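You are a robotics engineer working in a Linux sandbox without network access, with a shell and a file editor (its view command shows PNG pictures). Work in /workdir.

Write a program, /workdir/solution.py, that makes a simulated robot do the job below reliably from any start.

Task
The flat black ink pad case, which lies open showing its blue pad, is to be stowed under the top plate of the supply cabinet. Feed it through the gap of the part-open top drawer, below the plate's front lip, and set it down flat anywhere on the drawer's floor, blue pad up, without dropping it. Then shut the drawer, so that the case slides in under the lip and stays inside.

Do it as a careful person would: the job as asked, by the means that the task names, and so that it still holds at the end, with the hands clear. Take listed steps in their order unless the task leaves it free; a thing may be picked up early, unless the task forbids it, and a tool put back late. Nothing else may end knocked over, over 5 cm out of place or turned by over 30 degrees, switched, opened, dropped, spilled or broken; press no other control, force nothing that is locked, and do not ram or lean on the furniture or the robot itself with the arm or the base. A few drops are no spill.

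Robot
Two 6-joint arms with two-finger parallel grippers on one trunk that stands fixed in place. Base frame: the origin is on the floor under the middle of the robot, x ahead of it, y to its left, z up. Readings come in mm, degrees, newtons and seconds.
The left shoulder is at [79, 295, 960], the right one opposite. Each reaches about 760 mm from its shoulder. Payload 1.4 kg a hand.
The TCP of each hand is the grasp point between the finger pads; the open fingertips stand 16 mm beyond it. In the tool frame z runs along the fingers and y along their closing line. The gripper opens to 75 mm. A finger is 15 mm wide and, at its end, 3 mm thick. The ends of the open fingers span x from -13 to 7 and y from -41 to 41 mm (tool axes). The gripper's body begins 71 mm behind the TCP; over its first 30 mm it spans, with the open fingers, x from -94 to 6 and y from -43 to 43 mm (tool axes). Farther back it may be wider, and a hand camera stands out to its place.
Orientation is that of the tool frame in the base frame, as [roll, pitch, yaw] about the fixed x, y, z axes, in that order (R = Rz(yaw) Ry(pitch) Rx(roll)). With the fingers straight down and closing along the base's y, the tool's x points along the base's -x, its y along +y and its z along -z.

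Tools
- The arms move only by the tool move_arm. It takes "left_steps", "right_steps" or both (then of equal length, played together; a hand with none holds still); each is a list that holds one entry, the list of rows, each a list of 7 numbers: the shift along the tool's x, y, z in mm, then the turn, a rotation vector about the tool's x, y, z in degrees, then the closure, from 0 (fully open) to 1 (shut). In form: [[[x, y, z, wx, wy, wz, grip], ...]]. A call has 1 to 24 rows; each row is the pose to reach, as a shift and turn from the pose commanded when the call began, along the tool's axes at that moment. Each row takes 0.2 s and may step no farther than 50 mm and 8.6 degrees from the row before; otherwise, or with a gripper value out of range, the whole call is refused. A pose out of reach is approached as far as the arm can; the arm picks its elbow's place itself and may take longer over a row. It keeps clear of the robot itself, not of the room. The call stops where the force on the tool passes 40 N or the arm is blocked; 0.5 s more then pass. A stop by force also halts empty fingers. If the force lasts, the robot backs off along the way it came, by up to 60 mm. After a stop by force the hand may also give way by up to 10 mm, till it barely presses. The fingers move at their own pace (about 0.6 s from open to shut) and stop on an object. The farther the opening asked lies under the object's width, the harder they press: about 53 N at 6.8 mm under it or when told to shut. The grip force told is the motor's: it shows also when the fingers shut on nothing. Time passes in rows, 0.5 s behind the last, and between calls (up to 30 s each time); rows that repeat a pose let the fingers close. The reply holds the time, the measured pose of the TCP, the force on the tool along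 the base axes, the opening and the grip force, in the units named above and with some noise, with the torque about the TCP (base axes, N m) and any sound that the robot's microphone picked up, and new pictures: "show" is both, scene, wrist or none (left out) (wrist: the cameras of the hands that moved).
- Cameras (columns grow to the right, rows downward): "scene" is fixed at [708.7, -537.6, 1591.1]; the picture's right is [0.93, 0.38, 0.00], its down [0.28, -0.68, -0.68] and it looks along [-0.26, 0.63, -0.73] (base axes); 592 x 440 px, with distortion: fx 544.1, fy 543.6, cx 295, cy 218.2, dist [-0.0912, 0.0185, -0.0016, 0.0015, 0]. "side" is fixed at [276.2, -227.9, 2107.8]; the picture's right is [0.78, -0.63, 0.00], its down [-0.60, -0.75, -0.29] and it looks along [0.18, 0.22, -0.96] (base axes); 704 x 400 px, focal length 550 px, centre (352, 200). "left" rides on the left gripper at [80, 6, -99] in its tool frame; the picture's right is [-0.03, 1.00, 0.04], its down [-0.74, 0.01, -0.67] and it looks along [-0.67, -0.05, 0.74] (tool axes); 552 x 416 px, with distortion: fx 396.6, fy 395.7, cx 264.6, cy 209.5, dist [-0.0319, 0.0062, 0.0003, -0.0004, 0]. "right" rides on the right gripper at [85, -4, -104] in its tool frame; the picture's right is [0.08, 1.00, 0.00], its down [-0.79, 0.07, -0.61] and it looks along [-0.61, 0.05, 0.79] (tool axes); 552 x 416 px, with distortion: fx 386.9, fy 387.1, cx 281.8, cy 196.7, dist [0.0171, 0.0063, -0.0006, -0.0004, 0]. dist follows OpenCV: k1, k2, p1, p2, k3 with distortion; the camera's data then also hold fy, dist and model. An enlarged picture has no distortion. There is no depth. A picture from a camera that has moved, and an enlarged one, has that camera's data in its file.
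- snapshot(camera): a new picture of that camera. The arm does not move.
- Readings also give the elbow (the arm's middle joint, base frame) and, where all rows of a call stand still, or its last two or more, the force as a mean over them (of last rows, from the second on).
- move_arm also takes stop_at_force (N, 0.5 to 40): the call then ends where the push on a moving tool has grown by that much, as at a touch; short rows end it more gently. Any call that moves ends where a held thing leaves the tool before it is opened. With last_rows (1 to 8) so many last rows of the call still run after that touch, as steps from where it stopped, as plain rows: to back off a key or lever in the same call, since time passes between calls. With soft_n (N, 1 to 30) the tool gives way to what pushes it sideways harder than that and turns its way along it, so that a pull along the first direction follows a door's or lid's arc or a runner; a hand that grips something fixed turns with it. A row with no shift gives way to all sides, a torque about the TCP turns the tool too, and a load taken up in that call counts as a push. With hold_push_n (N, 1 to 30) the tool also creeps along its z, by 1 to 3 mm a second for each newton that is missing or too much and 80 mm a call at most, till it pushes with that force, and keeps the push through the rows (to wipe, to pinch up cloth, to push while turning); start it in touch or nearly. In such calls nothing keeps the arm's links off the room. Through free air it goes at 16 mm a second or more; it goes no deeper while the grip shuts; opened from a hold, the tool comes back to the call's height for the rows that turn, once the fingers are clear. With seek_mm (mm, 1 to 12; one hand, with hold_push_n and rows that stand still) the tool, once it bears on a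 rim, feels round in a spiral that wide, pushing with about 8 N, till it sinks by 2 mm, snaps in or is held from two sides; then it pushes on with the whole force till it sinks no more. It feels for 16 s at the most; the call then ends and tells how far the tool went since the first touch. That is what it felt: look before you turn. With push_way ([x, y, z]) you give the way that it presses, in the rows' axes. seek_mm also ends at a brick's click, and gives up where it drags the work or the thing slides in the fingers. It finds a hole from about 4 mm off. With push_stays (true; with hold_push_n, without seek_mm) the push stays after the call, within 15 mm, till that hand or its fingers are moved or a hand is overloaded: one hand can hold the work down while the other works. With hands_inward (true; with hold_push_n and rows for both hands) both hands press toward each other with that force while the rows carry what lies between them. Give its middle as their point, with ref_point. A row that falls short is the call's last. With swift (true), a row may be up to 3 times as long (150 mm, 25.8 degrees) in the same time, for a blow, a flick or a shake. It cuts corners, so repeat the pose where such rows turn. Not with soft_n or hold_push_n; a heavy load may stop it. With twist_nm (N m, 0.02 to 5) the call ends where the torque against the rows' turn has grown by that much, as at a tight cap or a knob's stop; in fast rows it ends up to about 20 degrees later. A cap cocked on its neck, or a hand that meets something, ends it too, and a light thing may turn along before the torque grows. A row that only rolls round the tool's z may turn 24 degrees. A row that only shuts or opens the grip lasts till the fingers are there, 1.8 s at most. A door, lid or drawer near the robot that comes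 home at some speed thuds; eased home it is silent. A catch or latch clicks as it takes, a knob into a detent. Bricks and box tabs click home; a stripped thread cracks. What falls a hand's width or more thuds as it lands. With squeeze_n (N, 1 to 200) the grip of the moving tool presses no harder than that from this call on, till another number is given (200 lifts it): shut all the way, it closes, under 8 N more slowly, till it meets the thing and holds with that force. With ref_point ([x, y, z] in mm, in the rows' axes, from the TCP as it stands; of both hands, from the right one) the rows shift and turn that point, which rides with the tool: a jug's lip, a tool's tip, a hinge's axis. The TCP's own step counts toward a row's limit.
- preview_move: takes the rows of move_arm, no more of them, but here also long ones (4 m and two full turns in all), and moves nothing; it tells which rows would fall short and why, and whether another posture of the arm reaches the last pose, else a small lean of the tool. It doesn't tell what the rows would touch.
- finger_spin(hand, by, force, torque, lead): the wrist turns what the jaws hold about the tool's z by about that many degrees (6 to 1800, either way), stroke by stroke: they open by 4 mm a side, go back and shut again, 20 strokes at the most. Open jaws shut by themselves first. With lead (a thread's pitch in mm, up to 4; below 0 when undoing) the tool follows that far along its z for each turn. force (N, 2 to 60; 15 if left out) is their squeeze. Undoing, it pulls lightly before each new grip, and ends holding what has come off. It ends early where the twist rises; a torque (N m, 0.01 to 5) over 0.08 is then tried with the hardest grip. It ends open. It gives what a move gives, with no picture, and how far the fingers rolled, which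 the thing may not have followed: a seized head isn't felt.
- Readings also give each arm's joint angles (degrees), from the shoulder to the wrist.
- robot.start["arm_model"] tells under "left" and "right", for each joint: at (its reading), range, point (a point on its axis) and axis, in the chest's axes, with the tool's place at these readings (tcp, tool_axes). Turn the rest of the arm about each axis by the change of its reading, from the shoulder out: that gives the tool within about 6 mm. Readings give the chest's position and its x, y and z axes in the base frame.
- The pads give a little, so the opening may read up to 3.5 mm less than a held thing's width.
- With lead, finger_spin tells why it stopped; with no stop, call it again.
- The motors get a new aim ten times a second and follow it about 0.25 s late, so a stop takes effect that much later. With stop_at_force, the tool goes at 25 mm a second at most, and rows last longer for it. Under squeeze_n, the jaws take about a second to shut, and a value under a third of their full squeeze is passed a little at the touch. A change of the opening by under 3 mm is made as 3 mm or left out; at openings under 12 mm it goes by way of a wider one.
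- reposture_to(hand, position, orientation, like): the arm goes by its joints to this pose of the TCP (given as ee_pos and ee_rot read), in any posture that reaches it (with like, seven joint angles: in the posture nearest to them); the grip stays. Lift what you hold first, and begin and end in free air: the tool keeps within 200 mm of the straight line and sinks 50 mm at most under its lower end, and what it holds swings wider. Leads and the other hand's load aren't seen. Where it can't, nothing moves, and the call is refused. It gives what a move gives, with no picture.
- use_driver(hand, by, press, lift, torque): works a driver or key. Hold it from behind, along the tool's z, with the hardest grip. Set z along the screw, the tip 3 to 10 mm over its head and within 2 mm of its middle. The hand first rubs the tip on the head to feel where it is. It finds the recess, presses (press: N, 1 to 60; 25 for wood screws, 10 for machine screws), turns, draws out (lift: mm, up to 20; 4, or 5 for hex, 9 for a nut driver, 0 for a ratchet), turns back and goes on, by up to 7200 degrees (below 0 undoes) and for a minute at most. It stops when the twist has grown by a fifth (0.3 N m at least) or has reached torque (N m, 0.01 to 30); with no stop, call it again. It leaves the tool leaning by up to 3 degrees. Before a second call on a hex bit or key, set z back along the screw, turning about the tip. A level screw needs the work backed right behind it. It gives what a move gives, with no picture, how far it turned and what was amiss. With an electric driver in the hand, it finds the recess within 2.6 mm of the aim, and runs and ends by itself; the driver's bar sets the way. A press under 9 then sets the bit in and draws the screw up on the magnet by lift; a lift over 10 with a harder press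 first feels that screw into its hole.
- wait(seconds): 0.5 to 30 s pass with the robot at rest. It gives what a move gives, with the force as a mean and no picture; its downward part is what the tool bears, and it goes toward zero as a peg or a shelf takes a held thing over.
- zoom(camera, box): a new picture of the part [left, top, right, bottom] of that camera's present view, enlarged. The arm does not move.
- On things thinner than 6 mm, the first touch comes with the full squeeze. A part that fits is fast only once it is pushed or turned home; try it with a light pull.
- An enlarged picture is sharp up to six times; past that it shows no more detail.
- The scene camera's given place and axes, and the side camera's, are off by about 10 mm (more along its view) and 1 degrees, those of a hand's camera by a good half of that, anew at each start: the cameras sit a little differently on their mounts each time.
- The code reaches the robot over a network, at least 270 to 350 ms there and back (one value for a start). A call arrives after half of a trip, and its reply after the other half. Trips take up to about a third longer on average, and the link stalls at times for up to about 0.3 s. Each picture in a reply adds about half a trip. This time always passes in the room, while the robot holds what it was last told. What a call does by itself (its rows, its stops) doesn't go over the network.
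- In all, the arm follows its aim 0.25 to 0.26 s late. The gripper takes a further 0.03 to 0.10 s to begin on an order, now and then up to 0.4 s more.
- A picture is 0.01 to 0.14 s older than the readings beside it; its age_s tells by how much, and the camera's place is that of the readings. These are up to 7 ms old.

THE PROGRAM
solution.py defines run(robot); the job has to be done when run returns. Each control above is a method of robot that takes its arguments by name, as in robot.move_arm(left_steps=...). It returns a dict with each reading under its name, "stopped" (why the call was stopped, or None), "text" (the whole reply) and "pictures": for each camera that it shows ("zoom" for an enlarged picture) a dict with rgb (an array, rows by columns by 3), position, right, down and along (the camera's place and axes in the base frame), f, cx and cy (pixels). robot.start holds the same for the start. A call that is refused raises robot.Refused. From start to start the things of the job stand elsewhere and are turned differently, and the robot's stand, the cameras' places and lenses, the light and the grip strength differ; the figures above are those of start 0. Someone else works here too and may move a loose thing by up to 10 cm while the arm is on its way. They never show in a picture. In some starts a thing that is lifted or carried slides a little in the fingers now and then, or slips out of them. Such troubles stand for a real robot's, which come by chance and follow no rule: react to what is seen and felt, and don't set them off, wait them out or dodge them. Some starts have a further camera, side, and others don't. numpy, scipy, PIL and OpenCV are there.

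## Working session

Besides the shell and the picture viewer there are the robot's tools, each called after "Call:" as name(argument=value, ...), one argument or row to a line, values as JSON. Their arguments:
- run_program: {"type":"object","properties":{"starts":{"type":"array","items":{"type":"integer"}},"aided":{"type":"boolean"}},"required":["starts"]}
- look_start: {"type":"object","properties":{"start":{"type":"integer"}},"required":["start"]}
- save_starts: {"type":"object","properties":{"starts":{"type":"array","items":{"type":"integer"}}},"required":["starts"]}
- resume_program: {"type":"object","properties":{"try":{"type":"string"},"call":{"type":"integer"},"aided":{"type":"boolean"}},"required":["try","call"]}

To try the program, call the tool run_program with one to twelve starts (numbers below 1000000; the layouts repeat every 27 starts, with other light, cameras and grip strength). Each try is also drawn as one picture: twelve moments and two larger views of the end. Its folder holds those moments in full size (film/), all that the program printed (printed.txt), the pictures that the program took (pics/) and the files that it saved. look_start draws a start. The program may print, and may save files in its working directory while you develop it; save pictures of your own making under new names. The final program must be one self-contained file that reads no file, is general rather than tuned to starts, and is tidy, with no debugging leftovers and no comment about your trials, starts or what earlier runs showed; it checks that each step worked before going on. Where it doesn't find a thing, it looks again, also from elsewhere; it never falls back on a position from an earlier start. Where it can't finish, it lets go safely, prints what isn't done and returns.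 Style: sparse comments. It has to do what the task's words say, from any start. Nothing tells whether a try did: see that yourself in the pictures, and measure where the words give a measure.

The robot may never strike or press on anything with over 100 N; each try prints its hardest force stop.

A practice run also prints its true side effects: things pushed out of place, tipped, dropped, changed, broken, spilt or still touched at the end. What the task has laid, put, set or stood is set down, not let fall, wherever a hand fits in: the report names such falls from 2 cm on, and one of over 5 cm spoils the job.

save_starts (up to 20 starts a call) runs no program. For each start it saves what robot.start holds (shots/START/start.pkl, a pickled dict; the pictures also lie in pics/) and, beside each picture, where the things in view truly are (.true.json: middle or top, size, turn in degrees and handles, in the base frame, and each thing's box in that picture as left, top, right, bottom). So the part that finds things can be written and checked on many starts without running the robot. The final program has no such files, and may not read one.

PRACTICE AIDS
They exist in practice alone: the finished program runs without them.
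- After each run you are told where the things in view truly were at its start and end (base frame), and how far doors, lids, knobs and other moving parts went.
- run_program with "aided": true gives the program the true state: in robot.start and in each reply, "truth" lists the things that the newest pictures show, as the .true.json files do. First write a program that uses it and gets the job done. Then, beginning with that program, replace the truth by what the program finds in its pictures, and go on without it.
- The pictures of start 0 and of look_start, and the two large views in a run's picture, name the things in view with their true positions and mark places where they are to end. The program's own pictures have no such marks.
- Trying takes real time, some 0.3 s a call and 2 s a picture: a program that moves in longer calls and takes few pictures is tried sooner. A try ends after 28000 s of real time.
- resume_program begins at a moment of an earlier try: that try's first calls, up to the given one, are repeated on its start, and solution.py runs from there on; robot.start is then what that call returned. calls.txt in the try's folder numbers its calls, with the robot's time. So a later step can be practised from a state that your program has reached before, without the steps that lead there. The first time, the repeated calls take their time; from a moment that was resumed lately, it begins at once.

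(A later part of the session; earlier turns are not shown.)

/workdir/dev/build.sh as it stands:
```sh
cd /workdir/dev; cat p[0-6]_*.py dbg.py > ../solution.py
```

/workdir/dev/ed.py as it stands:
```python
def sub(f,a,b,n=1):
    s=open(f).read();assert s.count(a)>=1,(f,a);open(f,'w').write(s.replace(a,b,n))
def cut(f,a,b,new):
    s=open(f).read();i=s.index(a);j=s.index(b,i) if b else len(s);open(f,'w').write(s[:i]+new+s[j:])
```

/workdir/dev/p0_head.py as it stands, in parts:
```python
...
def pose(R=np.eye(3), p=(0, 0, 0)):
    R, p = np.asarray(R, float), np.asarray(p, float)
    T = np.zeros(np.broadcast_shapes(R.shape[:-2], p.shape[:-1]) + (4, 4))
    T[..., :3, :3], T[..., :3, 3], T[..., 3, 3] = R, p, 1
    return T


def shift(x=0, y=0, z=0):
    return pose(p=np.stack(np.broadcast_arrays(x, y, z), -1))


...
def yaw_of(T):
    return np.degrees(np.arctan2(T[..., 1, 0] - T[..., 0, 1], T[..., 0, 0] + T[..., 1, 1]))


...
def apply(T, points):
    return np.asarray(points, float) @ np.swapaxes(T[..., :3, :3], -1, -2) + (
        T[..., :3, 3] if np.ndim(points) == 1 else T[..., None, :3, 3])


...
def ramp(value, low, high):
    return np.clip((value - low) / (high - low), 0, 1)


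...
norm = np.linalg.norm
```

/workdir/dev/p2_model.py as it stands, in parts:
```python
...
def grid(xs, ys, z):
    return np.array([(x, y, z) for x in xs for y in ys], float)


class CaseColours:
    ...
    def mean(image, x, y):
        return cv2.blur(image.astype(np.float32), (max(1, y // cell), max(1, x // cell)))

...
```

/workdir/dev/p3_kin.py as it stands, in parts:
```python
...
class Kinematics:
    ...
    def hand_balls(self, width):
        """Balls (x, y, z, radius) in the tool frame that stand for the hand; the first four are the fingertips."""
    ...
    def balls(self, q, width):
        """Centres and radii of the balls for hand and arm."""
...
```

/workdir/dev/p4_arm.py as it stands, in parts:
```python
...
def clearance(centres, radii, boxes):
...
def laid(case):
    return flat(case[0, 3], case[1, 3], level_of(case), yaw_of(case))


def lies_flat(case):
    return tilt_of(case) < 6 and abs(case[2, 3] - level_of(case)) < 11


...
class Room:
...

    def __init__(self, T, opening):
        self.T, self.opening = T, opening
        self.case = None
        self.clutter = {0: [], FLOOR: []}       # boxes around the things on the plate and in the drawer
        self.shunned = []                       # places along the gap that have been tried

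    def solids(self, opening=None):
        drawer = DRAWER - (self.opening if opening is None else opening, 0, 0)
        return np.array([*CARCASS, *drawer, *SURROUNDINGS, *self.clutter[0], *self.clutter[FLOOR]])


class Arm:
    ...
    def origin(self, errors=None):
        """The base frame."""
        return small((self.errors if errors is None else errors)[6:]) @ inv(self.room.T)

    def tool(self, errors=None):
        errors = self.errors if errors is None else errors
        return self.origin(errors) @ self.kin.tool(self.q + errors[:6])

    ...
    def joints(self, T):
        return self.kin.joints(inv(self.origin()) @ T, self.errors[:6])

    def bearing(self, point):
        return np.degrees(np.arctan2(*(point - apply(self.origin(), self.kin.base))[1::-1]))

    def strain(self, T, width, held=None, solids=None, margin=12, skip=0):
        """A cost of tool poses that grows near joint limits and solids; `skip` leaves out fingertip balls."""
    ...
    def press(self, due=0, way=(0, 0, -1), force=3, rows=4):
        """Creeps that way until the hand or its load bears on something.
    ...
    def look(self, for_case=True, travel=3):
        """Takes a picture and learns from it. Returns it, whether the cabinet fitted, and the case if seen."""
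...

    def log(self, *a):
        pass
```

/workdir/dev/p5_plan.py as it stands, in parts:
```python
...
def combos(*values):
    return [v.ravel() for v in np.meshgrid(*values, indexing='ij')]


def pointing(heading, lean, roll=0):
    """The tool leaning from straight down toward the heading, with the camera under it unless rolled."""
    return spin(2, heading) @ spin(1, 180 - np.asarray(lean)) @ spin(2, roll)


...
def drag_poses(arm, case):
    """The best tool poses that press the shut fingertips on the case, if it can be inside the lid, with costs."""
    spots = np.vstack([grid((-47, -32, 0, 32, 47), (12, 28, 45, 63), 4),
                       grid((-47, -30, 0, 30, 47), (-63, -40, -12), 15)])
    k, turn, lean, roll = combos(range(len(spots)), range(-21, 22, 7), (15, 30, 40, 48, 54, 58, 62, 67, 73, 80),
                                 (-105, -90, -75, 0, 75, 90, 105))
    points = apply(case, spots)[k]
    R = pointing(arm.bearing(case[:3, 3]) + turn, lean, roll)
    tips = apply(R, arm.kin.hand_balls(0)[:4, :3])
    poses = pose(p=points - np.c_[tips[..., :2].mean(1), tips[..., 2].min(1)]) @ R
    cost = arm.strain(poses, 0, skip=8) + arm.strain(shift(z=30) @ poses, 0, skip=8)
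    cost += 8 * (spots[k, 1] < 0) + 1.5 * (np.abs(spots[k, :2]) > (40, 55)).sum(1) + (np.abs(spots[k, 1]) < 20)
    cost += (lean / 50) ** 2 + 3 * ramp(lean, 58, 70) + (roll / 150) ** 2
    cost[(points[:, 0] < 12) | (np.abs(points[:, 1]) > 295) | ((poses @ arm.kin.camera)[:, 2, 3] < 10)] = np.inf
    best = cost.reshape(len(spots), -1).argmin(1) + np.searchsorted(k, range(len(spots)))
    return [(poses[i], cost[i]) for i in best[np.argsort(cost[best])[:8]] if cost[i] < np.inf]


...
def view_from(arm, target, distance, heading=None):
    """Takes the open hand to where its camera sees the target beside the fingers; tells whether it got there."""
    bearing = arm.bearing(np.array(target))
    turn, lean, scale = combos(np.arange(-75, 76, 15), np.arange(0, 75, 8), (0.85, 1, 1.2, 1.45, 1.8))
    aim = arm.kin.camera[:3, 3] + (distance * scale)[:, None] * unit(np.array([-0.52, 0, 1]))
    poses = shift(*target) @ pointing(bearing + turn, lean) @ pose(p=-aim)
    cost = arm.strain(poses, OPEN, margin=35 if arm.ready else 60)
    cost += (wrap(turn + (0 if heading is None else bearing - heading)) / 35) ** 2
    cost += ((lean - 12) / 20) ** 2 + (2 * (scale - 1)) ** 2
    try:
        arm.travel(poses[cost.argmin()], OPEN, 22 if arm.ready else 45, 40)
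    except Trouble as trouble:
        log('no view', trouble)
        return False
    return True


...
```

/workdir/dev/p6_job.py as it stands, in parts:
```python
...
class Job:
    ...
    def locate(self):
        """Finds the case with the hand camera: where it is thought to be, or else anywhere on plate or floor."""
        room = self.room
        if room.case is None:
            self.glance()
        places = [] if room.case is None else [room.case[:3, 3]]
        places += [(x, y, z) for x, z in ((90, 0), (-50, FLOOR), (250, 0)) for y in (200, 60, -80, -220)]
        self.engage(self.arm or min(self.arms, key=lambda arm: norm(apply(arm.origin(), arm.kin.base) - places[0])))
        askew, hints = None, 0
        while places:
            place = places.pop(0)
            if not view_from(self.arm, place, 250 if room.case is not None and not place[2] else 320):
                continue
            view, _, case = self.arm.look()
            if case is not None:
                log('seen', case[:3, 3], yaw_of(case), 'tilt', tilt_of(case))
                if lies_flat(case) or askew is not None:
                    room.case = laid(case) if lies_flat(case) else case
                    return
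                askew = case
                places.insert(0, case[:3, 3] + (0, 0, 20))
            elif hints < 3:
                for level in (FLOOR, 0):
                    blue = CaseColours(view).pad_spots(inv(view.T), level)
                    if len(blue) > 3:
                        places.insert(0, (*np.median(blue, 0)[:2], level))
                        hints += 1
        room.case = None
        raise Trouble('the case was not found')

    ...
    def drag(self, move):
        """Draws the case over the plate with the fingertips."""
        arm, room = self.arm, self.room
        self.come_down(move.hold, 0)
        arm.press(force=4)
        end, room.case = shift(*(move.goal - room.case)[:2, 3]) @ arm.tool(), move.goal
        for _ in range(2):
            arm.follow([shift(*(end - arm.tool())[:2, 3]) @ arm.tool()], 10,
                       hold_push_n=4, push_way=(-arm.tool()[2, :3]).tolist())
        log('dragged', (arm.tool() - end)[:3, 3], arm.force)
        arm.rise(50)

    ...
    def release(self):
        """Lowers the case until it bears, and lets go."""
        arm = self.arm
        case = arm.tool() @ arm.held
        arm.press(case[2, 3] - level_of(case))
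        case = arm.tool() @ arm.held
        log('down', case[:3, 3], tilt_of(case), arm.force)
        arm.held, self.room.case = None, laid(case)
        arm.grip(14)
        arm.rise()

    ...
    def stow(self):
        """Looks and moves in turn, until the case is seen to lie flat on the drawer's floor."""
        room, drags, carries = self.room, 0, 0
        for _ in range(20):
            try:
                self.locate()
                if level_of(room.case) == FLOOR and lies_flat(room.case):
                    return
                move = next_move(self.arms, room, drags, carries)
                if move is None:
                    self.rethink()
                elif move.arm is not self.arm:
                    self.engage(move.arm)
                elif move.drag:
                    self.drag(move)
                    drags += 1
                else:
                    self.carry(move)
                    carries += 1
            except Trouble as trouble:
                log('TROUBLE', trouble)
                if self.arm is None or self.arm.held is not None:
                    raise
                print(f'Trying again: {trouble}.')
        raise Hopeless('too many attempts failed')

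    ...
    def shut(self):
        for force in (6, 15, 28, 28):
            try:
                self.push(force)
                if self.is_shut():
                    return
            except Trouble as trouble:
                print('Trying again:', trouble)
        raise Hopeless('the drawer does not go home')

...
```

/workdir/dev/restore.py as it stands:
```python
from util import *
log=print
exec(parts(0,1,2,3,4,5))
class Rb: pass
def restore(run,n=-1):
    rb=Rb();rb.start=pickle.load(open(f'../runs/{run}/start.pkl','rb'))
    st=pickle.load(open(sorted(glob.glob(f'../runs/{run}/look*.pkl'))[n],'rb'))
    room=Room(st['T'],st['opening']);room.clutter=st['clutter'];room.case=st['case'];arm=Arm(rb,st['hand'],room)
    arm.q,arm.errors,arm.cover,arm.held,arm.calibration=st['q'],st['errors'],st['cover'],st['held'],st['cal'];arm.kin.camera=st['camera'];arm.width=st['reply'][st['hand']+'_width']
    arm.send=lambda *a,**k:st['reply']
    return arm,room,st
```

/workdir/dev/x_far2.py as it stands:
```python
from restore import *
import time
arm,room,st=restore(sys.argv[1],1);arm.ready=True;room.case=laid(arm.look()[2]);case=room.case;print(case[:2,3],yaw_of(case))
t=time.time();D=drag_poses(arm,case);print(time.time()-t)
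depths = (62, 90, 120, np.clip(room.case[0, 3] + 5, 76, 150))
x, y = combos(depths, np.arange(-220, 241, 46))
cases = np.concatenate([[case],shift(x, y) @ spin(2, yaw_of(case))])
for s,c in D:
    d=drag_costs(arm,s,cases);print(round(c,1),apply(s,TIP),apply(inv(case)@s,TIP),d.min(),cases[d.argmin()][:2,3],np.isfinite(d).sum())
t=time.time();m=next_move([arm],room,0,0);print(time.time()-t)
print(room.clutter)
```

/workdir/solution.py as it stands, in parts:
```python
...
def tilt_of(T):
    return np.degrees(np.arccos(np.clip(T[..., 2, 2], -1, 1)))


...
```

View /workdir/runs/032_start86/film.png

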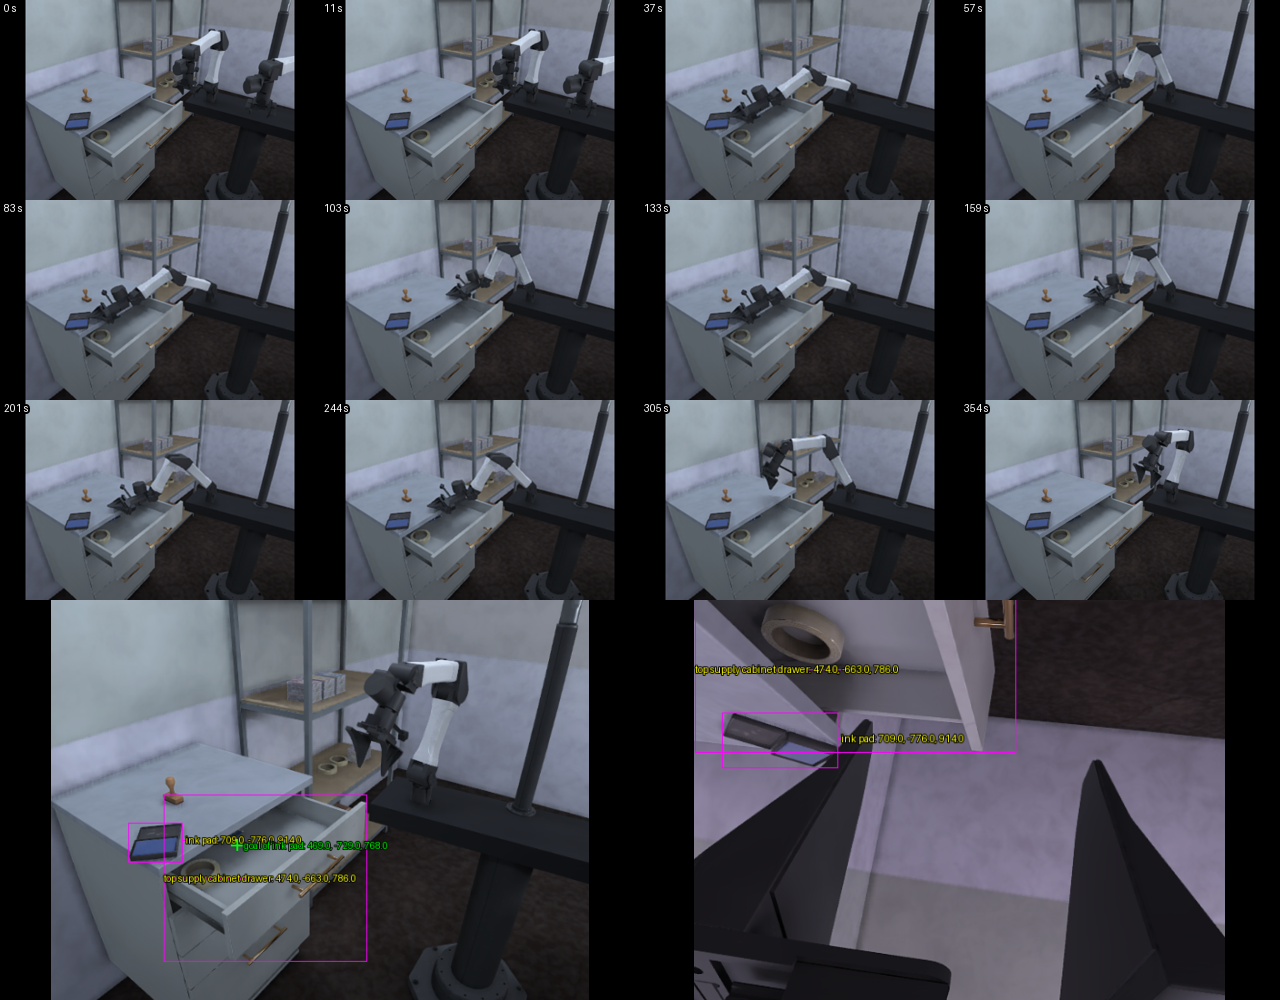

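```bash
cd /workdir/dev && cat > /tmp/e.py <<'E'
from ed import *
cut('p5_plan.py','''    tips = apply(R, arm.kin.hand_balls(0)[:4, :3])
    poses = pose(p=points''','''    best = cost.reshape''','''    tips, knuckles = np.split(apply(R, arm.kin.hand_balls(0)[:8, :3]), 2, axis=1)
    hook = knuckles[..., 2].min(1) - tips[..., 2].min(1)
    poses = pose(p=points - np.c_[tips[..., :2].mean(1), tips[..., 2].min(1)]) @ R
    cost = arm.strain(poses, 0, skip=8) + arm.strain(shift(z=30) @ poses, 0, skip=8)
    cost += 8 * (spots[k, 1] < 0) + 1.5 * (np.abs(spots[k, :2]) > (40, 55)).sum(1) + (np.abs(spots[k, 1]) < 20)
    cost += (lean / 50) ** 2 + 4 * ramp(-hook, -9.5, 2) + (roll / 150) ** 2
    cost += sum(15 * ramp(-norm((poses - T) * (40, 40, 40, 1), axis=(1, 2)), -25, 0) for T in arm.room.pressed)
    off_plate = (points[:, 0] < 12) | (np.abs(points[:, 1]) > 295)
    cost[off_plate | (hook < -1) | ((poses @ arm.kin.camera)[:, 2, 3] < 10)] = np.inf
''')
sub('p4_arm.py','''        self.shunned = []                       # places along the gap that have been tried
''','''        self.shunned = []                       # places along the gap that have been tried
        self.pressed = []                       # tool poses from which a drag has been tried
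''')
sub('p6_job.py','''        arm.press(force=4)
''','''        room.pressed.append(room.case @ move.hold)
        arm.press(force=4)
''')
sub('p6_job.py','askew, hints = None, 0','second_look, hints = False, 0')
sub('p6_job.py','if lies_flat(case) or askew is not None:','if second_look or lies_flat(case) and norm(case[:3, 3] - place) < 130:')
sub('p6_job.py','                askew = case\n','                second_look = True\n')
E
PYTHONPATH=. python3 /tmp/e.py
for r in 031_start600013 032_start86 032_start1000 032_start63; do python3 x_far2.py $r | grep -v '^{'; done; sh build.sh
```

```text
   case 1.07 0.94 [118, 140]
[ 68.3 188.5] 71.56584673262346
0.03708148002624512
7.5 [ 23.2 157.    5.9] [-44.1  32.8   5.9] 6.2888776070843955 [ 76. 148.] 1
7.5 [ 11.3 176.2   5.9] [-29.7  50.1   5.9] inf [ 68.3 188.5] 0
14.4 [ 37.8 151.4   5.8] [-44.8  17.2   5.8] 4.8406292449339245 [ 76. 102.] 3
15.0 [ 28.  171.3   5.9] [-29.1  32.8   5.9] inf [ 68.3 188.5] 0
22.9 [ 61.2 144.4  16.9] [-44.1  -7.2  16.9] 4.012710691902671 [62. 56.] 3
plan 30.8 right drag [-44.8  17.2   5.8] 67 (array([ 76., 102.]), 72)
1.8186726570129395
   case 0.83 0.98 [110, -19, -29, 134]
[ 94.  247.2] -133.54577395416615
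0.0323948860168457
33.8 [ 29. 245.  17.] [ 46.4 -45.6  17. ] inf [ 94.  247.2] 0
plan 80
0.2468247413635254
   case 1.4 0.95 [142, 42, 18, 174]
[102.  262.7] -97.86449373839054
0.0252225399017334
18.4 [ 37.8 221.4  16.9] [ 49.8 -57.9  16.9] 6.042033557372021 [107. 194.] 1
23.5 [ 32.2 246.2  17. ] [ 25.9 -66.8  17. ] 7.421007083484676 [107. 194.] 1
plan 80 left drag [ 49.8 -57.9  16.9] 73 (array([107., 194.]), -98)
0.15367913246154785
   case 1.43 0.99 [151, 24, 13, 177]
[ 81.5 203.3] 46.13267061403698
0.03251051902770996
18.8 [ 99.6 123.3  16.8] [-45.1 -68.5  16.8] 2.0469707651085467 [  62. -174.] 32
18.9 [ 73.7 145.9  16.8] [-46.8 -34.2  16.8] 2.579205636685475 [  86.5 -174. ] 27
19.8 [ 53.8 165.3  16.9] [-46.6  -6.4  16.9] 4.238672989243955 [  90. -174.] 12
plan 25.6 right drag [-45.1 -68.5  16.8] 67 (array([  62., -174.]), 46)
0.741718053817749
```

```bash
cd /workdir/dev && cat > x_far.py <<'E'
from restore import *
arm,room,st=restore(sys.argv[1],1);arm.ready=True;room.case=laid(arm.look()[2]);case=room.case;print(case[:2,3],yaw_of(case))
spots = np.vstack([grid((-50,-47, -30, 0, 30, 47,50), (-67,-63, -40,-25, -12,-7), 15),grid((-50,-47, -30, 0, 30, 47,50), (67,63, 45, 28,12), 4),grid((-50,-47,-30,0,30,47,50),(67,63,45,28,12),8)])
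k, turn, lean, roll = combos(range(len(spots)), (-21,-14,-7, 0,7, 14,21), (54,56,58,60,62,64,67,70,73,76,80), (-105,-97, -90,-82,-75,-60, 0, 60,75,82, 90,97,105))
points = apply(case, spots)[k]
R = pointing(arm.bearing(case[:3, 3]) + turn, lean, roll)
tips, knuckles = np.split(apply(R, arm.kin.hand_balls(0)[:8, :3]), 2, axis=1)
hook = knuckles[..., 2].min(1) - tips[..., 2].min(1)
poses = pose(p=points - np.c_[tips[..., :2].mean(1), tips[..., 2].min(1)]) @ R
cost = arm.strain(poses, 0, skip=8) + arm.strain(shift(z=30) @ poses, 0, skip=8)
cost[((poses @ arm.kin.camera)[:, 2, 3]<10)|(hook<-1)]=np.inf
for j in range(len(spots)):
    i=np.where(k==j,cost,np.inf).argmin()
    if cost[i]<np.inf and k[i]==j:
        c,r=arm.kin.balls(arm.joints(poses[i])[0]+arm.errors[:6],0);c=apply(arm.origin(),c);cl=clearance(c[8:,None],r[8:,None],room.solids())
        print(spots[j],points[i],turn[i],lean[i],roll[i],round(cost[i],1),round(hook[i],1),*arm.joints(poses[i]),cl.argmin()+8,cl.min())
b=apply(arm.origin(),arm.kin.base);print(b,norm((apply(case,spots)-b)[:,:2],axis=1).min())
E
python3 x_far.py 032_start86;python3 x_far.py 032_start1000
```

```text
   case 0.83 0.98 [110, -19, -29, 134]
[ 94.  247.2] -133.54577395416615
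[ 47. -67.  15.] [ 13.1 259.3  15. ] 14 80 -90 17.1 -0.7 [-28.6  81.4  30.4  -8.9  -6.5 -95.3] 1.2327226969159482 20 3.419978618621826
[ 47. -63.  15.] [ 16.  256.6  15. ] 14 80 -82 14.9 -0.7 [-28.9  80.6  30.5  -8.2  -6.9 -87.4] 1.2729306551553918 12 4.738748550415039
[ 47. -40.  15.] [ 32.7 240.7  15. ] -21 80 75 18.0 -0.7 [-28.2  79.5  31.2  -6.9  28.3  76.2] 1.5359931205923998 27 2.910381317138672
[ 47. -25.  15.] [ 43.5 230.4  15. ] -7 76 75 7.9 1.3 [-33.8  75.3  36.   -4.5   8.9  73. ] 3.7001914454809364 27 7.230327606201172
[ 47. -12.  15.] [ 53.  221.4  15. ] -14 76 75 5.8 1.3 [-32.9  73.5  39.4  -5.9  16.6  75. ] 5.594717244764115 27 7.230327606201172
[47. -7. 15.] [ 56.6 218.   15. ] -21 76 75 7.0 1.3 [-31.3  74.5  37.3  -4.   24.9  77.4] 4.395040687079086 27 7.230327606201172
[ 50. -67.  15.] [ 11.  257.2  15. ] 14 80 -82 9.7 -0.7 [-28.5  79.5  32.8  -9.4  -6.4 -87.3] 2.1983258689443006 12 7.226135730743408
[ 50. -63.  15.] [ 13.9 254.4  15. ] -14 80 75 9.9 -0.7 [-28.1  79.6  31.2  -7.5  21.6  74.8] 1.533050761105983 27 9.830193519592285
[ 50. -40.  15.] [ 30.6 238.6  15. ] -7 76 75 8.7 1.3 [-32.3  75.8  34.9  -3.9  10.4  73.4] 3.169031439225512 27 7.230327606201172
[ 50. -25.  15.] [ 41.5 228.2  15. ] -7 76 75 5.9 1.3 [-33.7  73.7  39.2  -6.1   9.   73.1] 5.441418896793482 27 7.230327606201172
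[ 50. -12.  15.] [ 50.9 219.3  15. ] -14 76 75 4.7 1.3 [-32.8  72.1  42.2  -7.3  16.7  75.1] 7.328124208020392 27 7.230327606201172
[50. -7. 15.] [ 54.5 215.8  15. ] -21 76 75 5.4 1.3 [-31.2  73.   40.3  -5.5  25.   77.4] 6.113380850964665 27 7.230327606201172
[47. 67.  8.] [110.2 167.    8. ] 7 64 -90 11.5 6.9 [-38.7  72.   35.2  11.8  -8.6 -98.6] 3.3327024290052236 20 5.719135761260986
[47. 63.  8.] [107.3 169.8   8. ] 7 64 -97 16.0 4.4 [ -38.4   71.2   37.6   10.2   -8.3 -105.5] 4.542843405656538 26 2.16007399559021
[47. 12.  8.] [ 70.4 204.9   8. ] -21 70 82 18.7 4.1 [-33.3  74.7  33.8   5.5  22.3  86.2] 2.6575874960817143 21 2.2483913898468018
[50. 67.  8.] [108.2 164.8   8. ] 7 64 -90 8.5 6.9 [-38.7  70.3  38.6  10.2  -8.5 -98.6] 5.093997668942597 20 5.719135761260986
[50. 63.  8.] [105.3 167.6   8. ] 7 64 -90 9.0 6.9 [-38.3  70.6  37.9  10.5  -8.2 -98.4] 4.7311222093676975 20 5.719135761260986
[50. 45.  8.] [ 92.2 180.    8. ] -14 64 90 11.9 6.9 [-38.6  72.2  34.9  11.9  10.4  90.7] 3.1569627976621177 21 5.719135761260986
[50. 12.  8.] [ 68.3 202.7   8. ] -21 70 82 13.9 4.1 [-33.3  73.   37.3   3.8  22.3  86.3] 4.387437401311126 27 2.8558170795440674
[-329.3 -449.7   49.5] 754.3220838852816
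   case 1.4 0.95 [142, 42, 18, 174]
[102.  262.7] -97.86449373839054
[ 30. -67.  15.] [ 31.5 242.2  15. ] -14 80 75 4.3 -0.7 [  8.6  77.2  35.2 -14.2  19.3  80.5] 4.206349042949102 27 11.857232093811035
[ 30. -63.  15.] [ 35.4 241.7  15. ] -14 80 75 7.6 -0.7 [  8.3  78.5  32.7 -12.9  19.   80.4] 2.9453792402054204 27 7.961775779724121
[ 47. -67.  15.] [ 29.2 225.4  15. ] -14 80 75 0.8 -0.7 [  7.8  71.   48.  -20.7  18.4  80.3] 12.852238747764181 33 14.114592552185059
[ 47. -63.  15.] [ 33.1 224.8  15. ] -21 80 75 1.2 -0.7 [  9.6  73.1  43.5 -17.7  27.1  82.1] 9.40812871995206 33 14.114592552185059
[ 47. -40.  15.] [ 55.9 221.7  15. ] -14 80 60 10.9 -0.2 [  5.9  78.3  30.5 -10.7  16.6  64.9] 1.9781221555708726 13 6.958054065704346
[ 50. -67.  15.] [ 28.8 222.4  15. ] -14 76 75 0.6 1.3 [  7.5  70.   45.9 -13.5  17.9  81.4] 11.181898131272908 27 17.04738998413086
[ 50. -63.  15.] [ 32.7 221.8  15. ] -21 80 75 0.9 -0.7 [  9.4  72.   45.6 -18.8  26.9  82. ] 10.955973202212283 33 14.114592552185059
[ 50. -40.  15.] [ 55.5 218.7  15. ] -14 80 60 8.0 -0.2 [  5.8  76.8  33.7 -12.4  16.4  64.9] 3.461737199340939 13 6.958054065704346
[-478.  -348.6   56.6] 763.4012078813514
```

```bash
cd /workdir/dev && cat > /tmp/e.py <<'E'
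from ed import *
cut('p5_plan.py','''    k, turn, lean, roll = combos(range(len(spots))''','''    points = apply(case, spots)''','''    k, turn, lean, roll = combos(range(len(spots)), range(-21, 22, 7), (15, 30, 40, 48, *range(52, 80, 3)),
                                 (-105, -90, -75, -60, 0, 60, 75, 90, 105))
''')
E
PYTHONPATH=. python3 /tmp/e.py
for r in 031_start600013 032_start86 032_start1000 032_start63; do python3 x_far2.py $r | grep -v '^{'; done; sh build.sh
```

```text
   case 1.07 0.94 [118, 140]
[ 68.3 188.5] 71.56584673262346
0.07885980606079102
7.5 [ 23.2 157.    5.9] [-44.1  32.8   5.9] 6.2888776070843955 [ 76. 148.] 1
7.5 [ 11.3 176.2   5.9] [-29.7  50.1   5.9] inf [ 68.3 188.5] 0
13.8 [ 37.9 151.4   5.9] [-44.7  17.2   5.9] 5.745343060107008 [ 76. 102.] 3
15.0 [ 28.  171.3   5.9] [-29.1  32.8   5.9] inf [ 68.3 188.5] 0
22.8 [ 61.2 144.4  16.9] [-44.   -7.2  16.9] 4.563623009921041 [62. 56.] 3
plan 31.1 right drag [-44.7  17.2   5.9] 70 (array([ 76., 102.]), 72)
1.9810609817504883
   case 0.83 0.98 [110, -19, -29, 134]
[ 94.  247.2] -133.54577395416615
0.07154631614685059
21.7 [ 48.8 225.2  16.9] [ 47.2 -17.6  16.9] 4.989649689819952 [ 90. 148.] 5
29.2 [ 28.1 244.   16.9] [ 47.8 -45.6  16.9] 7.205901094074434 [ 99. 194.] 1
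plan 80 right drag [ 47.2 -17.6  16.9] 76 (array([ 90., 148.]), -134)
0.28958988189697266
   case 1.4 0.95 [142, 42, 18, 174]
[102.  262.7] -97.86449373839054
0.06340622901916504
18.1 [ 29.8 229.3  16.9] [ 43.  -66.9  16.9] 5.658171490717755 [107. 194.] 3
24.3 [ 32.2 246.2  16.9] [ 25.9 -66.8  16.9] 6.89875290031271 [107. 194.] 3
30.2 [ 52.7 226.2  16.9] [ 42.9 -43.8  16.9] 6.983478440365542 [107. 102.] 4
plan 80 left drag [ 43.  -66.9  16.9] 76 (array([107., 194.]), -98)
0.21297860145568848
   case 1.43 0.99 [151, 24, 13, 177]
[ 81.5 203.3] 46.13267061403698
0.06488919258117676
18.8 [ 99.6 123.3  16.8] [-45.1 -68.5  16.8] 2.0469707651085467 [  62. -174.] 32
18.9 [ 73.7 145.9  16.8] [-46.8 -34.2  16.8] 2.579205636685475 [  86.5 -174. ] 27
19.8 [ 53.8 165.3  16.9] [-46.6  -6.4  16.9] 4.238672989243955 [  90. -174.] 12
plan 25.6 right drag [-45.1 -68.5  16.8] 67 (array([  62., -174.]), 46)
0.7677426338195801
```

Call:
run_program(
  starts=[600013,63,86,1000],
)

```text
start 600013: the program ran to its end; ended at 235 s after 114 calls; force stops 0; side effects: none; picture: runs/033_start600013/film.png
truly, at the start (base frame, mm): ink pad middle [836.0, -100.0, 913.0], turned 30.0 degrees; top supply cabinet drawer inside top [758.0, -278.0, 767.0], turned -132.0 degrees; top supply cabinet drawer middle [709.0, -233.0, 785.0], slid to 154.9 (shut 0.0, open 475.0)
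truly, at the end (base frame, mm): ink pad middle [754.0, -335.0, 775.0], turned 141.0 degrees; top supply cabinet drawer middle [824.0, -337.0, 785.0], slid to -0.0 (shut 0.0, open 475.0)
truly, parts that move: top supply cabinet drawer slides from 0 (shut) to 475 (open) mm: 154.9 at the start, 0 to 154.9 on the way, -0 at the end; second supply cabinet drawer slides from 0 (shut) to 475 (open) mm: 0 at the start, 0 to 0 on the way, 0 at the end; third supply cabinet drawer slides from 0 (shut) to 475 (open) mm: 0 at the start, 0 to 0 on the way, 0 at the end
Trying again: the case is not seen where it was.

start 63: the program ran to its end; ended at 223 s after 99 calls; force stops 0; side effects: none; picture: runs/033_start63/film.png
truly, at the start (base frame, mm): ink pad middle [856.0, -133.0, 902.0], turned -1.0 degrees; top supply cabinet drawer middle [697.0, -259.0, 775.0], slid to 155.9 (shut 0.0, open 475.0)
truly, at the end (base frame, mm): ink pad middle [764.0, -345.0, 764.0], turned 51.0 degrees; top supply cabinet drawer middle [805.0, -372.0, 775.0], slid to -0.0 (shut 0.0, open 475.0); wall-side short flap middle [-28.0, 552.0, 1240.0], turned to 100.0 degrees (shut 0.0, open 100.0)
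truly, parts that move: top supply cabinet drawer slides from 0 (shut) to 475 (open) mm: 155.9 at the start, 0 to 155.9 on the way, -0 at the end; wall-side short flap turns from 0 (shut) to 100 (open) degrees: 100 at the start, 100 to 100 on the way, 100 at the end; second supply cabinet drawer slides from 0 (shut) to 475 (open) mm: 0 at the start, 0 to 0 on the way, 0 at the end; third supply cabinet drawer slides from 0 (shut) to 475 (open) mm: 0 at the start, 0 to 0 on the way, 0 at the end

start 86: the program ran to its end; ended at 331 s after 153 calls; force stops 0; side effects: none; picture: runs/033_start86/film.png
truly, at the start (base frame, mm): ink pad middle [711.0, -776.0, 913.0], turned 132.0 degrees; top supply cabinet drawer inside top [469.0, -729.0, 768.0], turned 176.0 degrees; top supply cabinet drawer middle [474.0, -663.0, 786.0], slid to 220.2 (shut 0.0, open 475.0)
truly, at the end (base frame, mm): ink pad middle [392.0, -841.0, 776.0], turned 88.0 degrees; top supply cabinet drawer middle [458.0, -882.0, 786.0], slid to -0.0 (shut 0.0, open 475.0); wrapped notebook pack middle [297.0, 632.0, 948.0], turned -1.0 degrees; wall-side short flap middle [589.0, 355.0, 1251.0], turned to 100.0 degrees (shut 0.0, open 100.0); packing carton middle [605.0, 568.0, 1044.0], turned -94.0 degrees
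truly, parts that move: top supply cabinet drawer slides from 0 (shut) to 475 (open) mm: 220.2 at the start, 0 to 220.2 on the way, -0 at the end; wall-side short flap turns from 0 (shut) to 100 (open) degrees: 100 at the start, 100 to 100 on the way, 100 at the end; second supply cabinet drawer slides from 0 (shut) to 475 (open) mm: 0 at the start, 0 to 0 on the way, 0 at the end; third supply cabinet drawer slides from 0 (shut) to 475 (open) mm: 0 at the start, 0 to 0 on the way, 0 at the end
Trying again: no way into the drawer was found.
Trying again: the case is not seen where it was.
Trying again: the case is not seen where it was.

start 1000: the program ran to its end; ended at 235 s after 112 calls; force stops 0; side effects: none; picture: runs/033_start1000/film.png
truly, at the start (base frame, mm): ink pad middle [900.0, 362.0, 915.0], turned -139.0 degrees; top supply cabinet drawer inside top [703.0, 188.0, 769.0], turned -132.0 degrees; top supply cabinet drawer middle [654.0, 233.0, 788.0], slid to 213.6 (shut 0.0, open 475.0)
truly, at the end (base frame, mm): ink pad middle [751.0, 68.0, 777.0], turned -42.0 degrees; top supply cabinet drawer middle [813.0, 90.0, 788.0], slid to 0.1 (shut 0.0, open 475.0); wrapped notebook pack middle [422.0, -500.0, 1080.0], turned -130.0 degrees; wrapped notebook pack middle [354.0, -573.0, 1080.0], turned -135.0 degrees
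truly, parts that move: top supply cabinet drawer slides from 0 (shut) to 475 (open) mm: 213.6 at the start, 0 to 213.6 on the way, 0.1 at the end; second supply cabinet drawer slides from 0 (shut) to 475 (open) mm: 0 at the start, 0 to 0 on the way, 0 at the end; third supply cabinet drawer slides from 0 (shut) to 475 (open) mm: 0 at the start, 0 to 0 on the way, 0 at the end
Trying again: the case is not seen where it was.
```

```bash
cd /workdir && for s in 600013 86 1000; do echo == $s; grep -E "^(plan|seen|touch|dragged|TROUBLE|!!)" runs/033_start$s/log.txt | cut -c1-150; done
```

```text
== 600013
seen [ 68.7 188.8  -0.4] 71.86 tilt 0.39
plan 31.4 right drag [-44.7  17.1   5.9] 70 (array([ 76., 102.]), 72)
TROUBLE the case is not seen where it was
seen [101.9 114.6  -0. ] 71.86 tilt 0.66
plan 14.2 right drag [-32.7  22.2   5.7] 58 (array([ 90., -36.]), 72)
touch [ 5.1 -1.9 -1. ] [1.7 2.8 2.1]
dragged [ 0.9 -2.8 -1.2] [2.3 5.  3.7]
seen [ 90.  -23.    0.8] 85.62 tilt 0.58
plan 7.1 right  [-54.  24.   2.] 60 (array([  90., -220.]), 146)
touch [ 6.  -5.1  3.9] [1.2 1.9 3. ]
seen [  96.4 -217.4   -2.1] 147.07 tilt 1.18
plan 2.6 right  [54. 24.  2.] 21 None
touch [1.1 0.2 4.9] [5.2 2.5 5.3]
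seen [   7.9  -46.8 -136. ] -177.07 tilt 0.64
== 86
seen [ 94.1 247.6  -0.3] -133.52 tilt 0.15
plan 80 right drag [ 47.2 -17.6  16.9] 76 (array([ 90., 148.]), -134)
touch [-0.6  2.5 -2.7] [-2.2 -2.1  3.2]
dragged [-7.6  4.7 -4. ] [-1.   7.4  2.3]
seen [101.2 260.9  -5.3] -132.6 tilt 0.89
plan 80
TROUBLE no way into the drawer was found
seen [ 95.7 248.   -0.7] -133.45 tilt 0.18
plan 80 right drag [ 47.2 -17.6  16.9] 76 (array([ 90., 148.]), -133)
touch [-1.6 -0.2 -1.6] [-1.9 -2.7  3.4]
dragged [-8.8  4.8 -4.3] [-1.4  6.9  3.9]
seen [ 86.7 210.8  -0.1] -127.56 tilt 0.06
plan 20.1 right drag [46.1 39.3  5.7] 58 (array([  90., -220.]), -128)
TROUBLE the case is not seen where it was
seen [ 87.1 211.4   0.4] -127.65 tilt 0.09
plan 20.3 right drag [46.1 39.3  5.7] 58 (array([  90., -220.]), -128)
touch [-3.4  1.5  0.8] [-2.9 -2.1  2. ]
dragged [  4.9  -3.9 -10.3] [4.8 5.3 3.6]
seen [100.8  43.    0.3] -129.38 tilt 0.16
plan 16.7 right drag [30.9 39.4  5.3] 40 (array([  90., -220.]), -129)
TROUBLE the case is not seen where it was
seen [100.8  43.5   0.1] -129.36 tilt 0.24
plan 16.7 right drag [30.9 39.4  5.3] 40 (array([  90., -220.]), -129)
touch [-4.8  0.9 -0.1] [1.  1.9 2.8]
dragged [ 3.4 -4.9 -2.6] [3.9 1.8 6.1]
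seen [  98.4 -205.    -0.1] -150.99 tilt 0.33
plan 2.3 right  [54. 24.  2.] 3 None
touch [1.9 0.1 2.5] [4.7 2.  3.6]
seen [ -43.3  -67.5 -141.9] -177.97 tilt 2.11
== 1000
seen [101.  262.1   0.7] -98.0 tilt 0.09
plan 80 left drag [ 43.  -66.9  16.9] 76 (array([106., 194.]), -98)
TROUBLE the case is not seen where it was
seen [ 79.7 169.4   4.2] -98.02 tilt 0.42
plan 15.1 left drag [42.4  8.5  5.7] 58 (array([  84.7, -128. ]), -98)
touch [-5.4  4.4 -0.3] [3.7 2.3 1.1]
dragged [ 4.  -4.3 -6.3] [7.8 2.6 4.7]
seen [  93.1 -125.4    2.1] -108.72 tilt 0.64
plan 4.6 left  [54. 24.  2.] 50 (array([  62., -220.]), -69)
touch [-4.6  7.3  2.5] [ 0.2 -0.2  3.8]
seen [  61.6 -219.4   -1. ] -68.86 tilt 0.6
plan 0.7 left  [-54.  24.   2.] 36 None
touch [0.4 6.3 4.7] [6.  3.  3.8]
seen [ -33.3  -58.8 -138. ] -0.17 tilt 1.3
```

```bash
cd /workdir/dev && cat > /tmp/e.py <<'E'
from ed import *
sub('p5_plan.py','''    except Trouble as trouble:
        log('no view', trouble)
''','''    except Trouble:
        log('no view')
''')
sub('p6_job.py','''        case = arm.tool() @ arm.held
        log('down', case[:3, 3], tilt_of(case), arm.force)
        arm.held, self.room.case = None, laid(case)
''','''        log('down', (arm.tool() @ arm.held)[:3, 3], tilt_of(arm.tool() @ arm.held), arm.force)
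        arm.held, self.room.case = None, laid(arm.tool() @ arm.held)
''')
sub('p6_job.py',"print('Trying again:', trouble)","print(f'Trying again: {trouble}.')")
sub('p4_arm.py','''
    def log(self, *a):
        pass
''','')
E
PYTHONPATH=. python3 /tmp/e.py
cat > final.py <<'E'
import re,glob,ast,builtins
s='\n\n\n'.join(open(f).read().strip('\n') for f in sorted(glob.glob('/workdir/dev/p[0-6]_*.py')))+'\n'
s=re.sub(r'(?m)^ *(self\.)?log\(.*\n','',s)
open('/workdir/solution.py','w').write(s)
t=ast.parse(s)
for i,l in enumerate(s.splitlines(),1):
    if len(l)>120 or l!=l.rstrip():print('long',i,len(l))
loads={n.id for n in ast.walk(t) if isinstance(n,ast.Name) and isinstance(n.ctx,ast.Load)}
attrs={n.attr for n in ast.walk(t) if isinstance(n,ast.Attribute) and isinstance(n.ctx,ast.Load)}
top=set()
for n in t.body:
    if isinstance(n,(ast.FunctionDef,ast.ClassDef)):top.add(n.name)
    elif isinstance(n,(ast.Import,ast.ImportFrom)):top|={a.asname or a.name for a in n.names}
    else:top|={m.id for m in ast.walk(n) if isinstance(m,ast.Name) and isinstance(m.ctx,ast.Store) and (m.id.isupper() or m.id in('inv','norm'))}
print('unused top',top-loads-{'run'})
for c in t.body:
    fs=[c] if isinstance(c,ast.FunctionDef) else [f for f in c.body if isinstance(f,ast.FunctionDef)] if isinstance(c,ast.ClassDef) else []
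    for f in fs:
        if f is not c and f.name not in attrs and f.name!='__init__':print('unused method',f.name)
        st={n.id for n in ast.walk(f) if isinstance(n,ast.Name) and isinstance(n.ctx,ast.Store)}|{n.arg for n in ast.walk(f) if isinstance(n,ast.arg)}|{n.name for n in ast.walk(f) if isinstance(n,(ast.ExceptHandler,ast.FunctionDef)) and n.name and n is not f}
        ld={n.id for n in ast.walk(f) if isinstance(n,ast.Name) and isinstance(n.ctx,ast.Load)}
        if st-ld-{'_'}:print('unused in',f.name,st-ld-{'_'})
        if ld-st-top-set(dir(builtins)):print('undefined in',f.name,ld-st-top-set(dir(builtins)))
print('unread attrs',{n.attr for n in ast.walk(t) if isinstance(n,ast.Attribute) and isinstance(n.ctx,ast.Store)}-attrs)
print(len(s.splitlines()))
E
python3 final.py; cd ..; grep -n "log" solution.py; grep -n "#" solution.py | grep -v -- "-----"; grep -n -E "open\(|pickle|print" solution.py; python3 -c "import solution"; rm -rf __pycache__
```

```text
unused top set()
unread attrs set()
1557
104:        self.log = np.log(cv2.GaussianBlur(self.rgb.astype(np.float32), (0, 0), 0.8) + 12)
105:        self.shade = np.exp(self.log * 0.7) @ np.float32([0.2, 0.3, 0.5]) / 22
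106:        log = self.log[::4, ::4].reshape(-1, 3)
107:        self.tone = self.log - np.median(log[log.min(1) >= np.percentile(log.min(1), 75)], 0)
430:    gray = cv2.GaussianBlur(view.log.mean(2), (0, 0), 1.5)
532:    gray = view.log.mean(2)
644:    hue = cv2.GaussianBlur(view.log @ np.float32([0.6, 0.4, -1]), (0, 0), 1.2)
113:        self.spacing = 1        # the least pixels between edge samples
223:FLOOR = -137.5          # the drawer's floor, under the plate's top
224:FRONT = 11.0            # the shut drawer's face, behind the plate's edge
291:    keep &= (points[:, 2] > 1) | (np.arange(len(points)) % 5 == 0)      # shadows blur the lower edges
319:FAINT = 0.008           # the weakest slope that counts as an edge
326:    matched: np.ndarray     # edge points of each shape
660:TCP = np.array([44.0, 0.0, 166.3])        # from where the last two axes meet
661:TIP = np.array([2.8, 0.0, 16.0])          # the fingertips' corner on the camera's side
747:                         box(-34, 590, -300, 300, -900, -230)])       # wall, shelves, lower handles
748:TRUNK = np.array([box(-200, 160, -500, 500, 750, 890), box(-90, 70, -80, 80, 0, 1600)])       # base frame
789:        self.clutter = {0: [], FLOOR: []}       # boxes around the things on the plate and in the drawer
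790:        self.shunned = []                       # places along the gap that have been tried
791:        self.pressed = []                       # tool poses from which a drag has been tried
813:        self.body = TRUNK           # what it keeps clear of in the base frame
814:        self.calibration = 0        # how well the hand camera's place is known
815:        self.ready = False          # whether the hand camera has seen the cabinet
816:        self.held = None            # the case's pose in the tool frame
817:        self.trail = []             # the way that the hand has come
1163:    hold: np.ndarray        # the tool's pose in the case's frame
1179:    # For each pose: the cost of getting the case there, and the first move on that way.
1261:        self.overlooked = []        # where a look from close by has failed; if found there again, the case is there
1511:            for _ in range(25):     # small steps: the soft arm springs ahead when the drawer draws itself in
1493:                print(f'Trying again: {trouble}.')
1534:                print(f'Trying again: {trouble}.')
1553:        print(f'{undone}: {trouble}.')
1557:        print(f'The hand is not parked: {trouble}.')
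```

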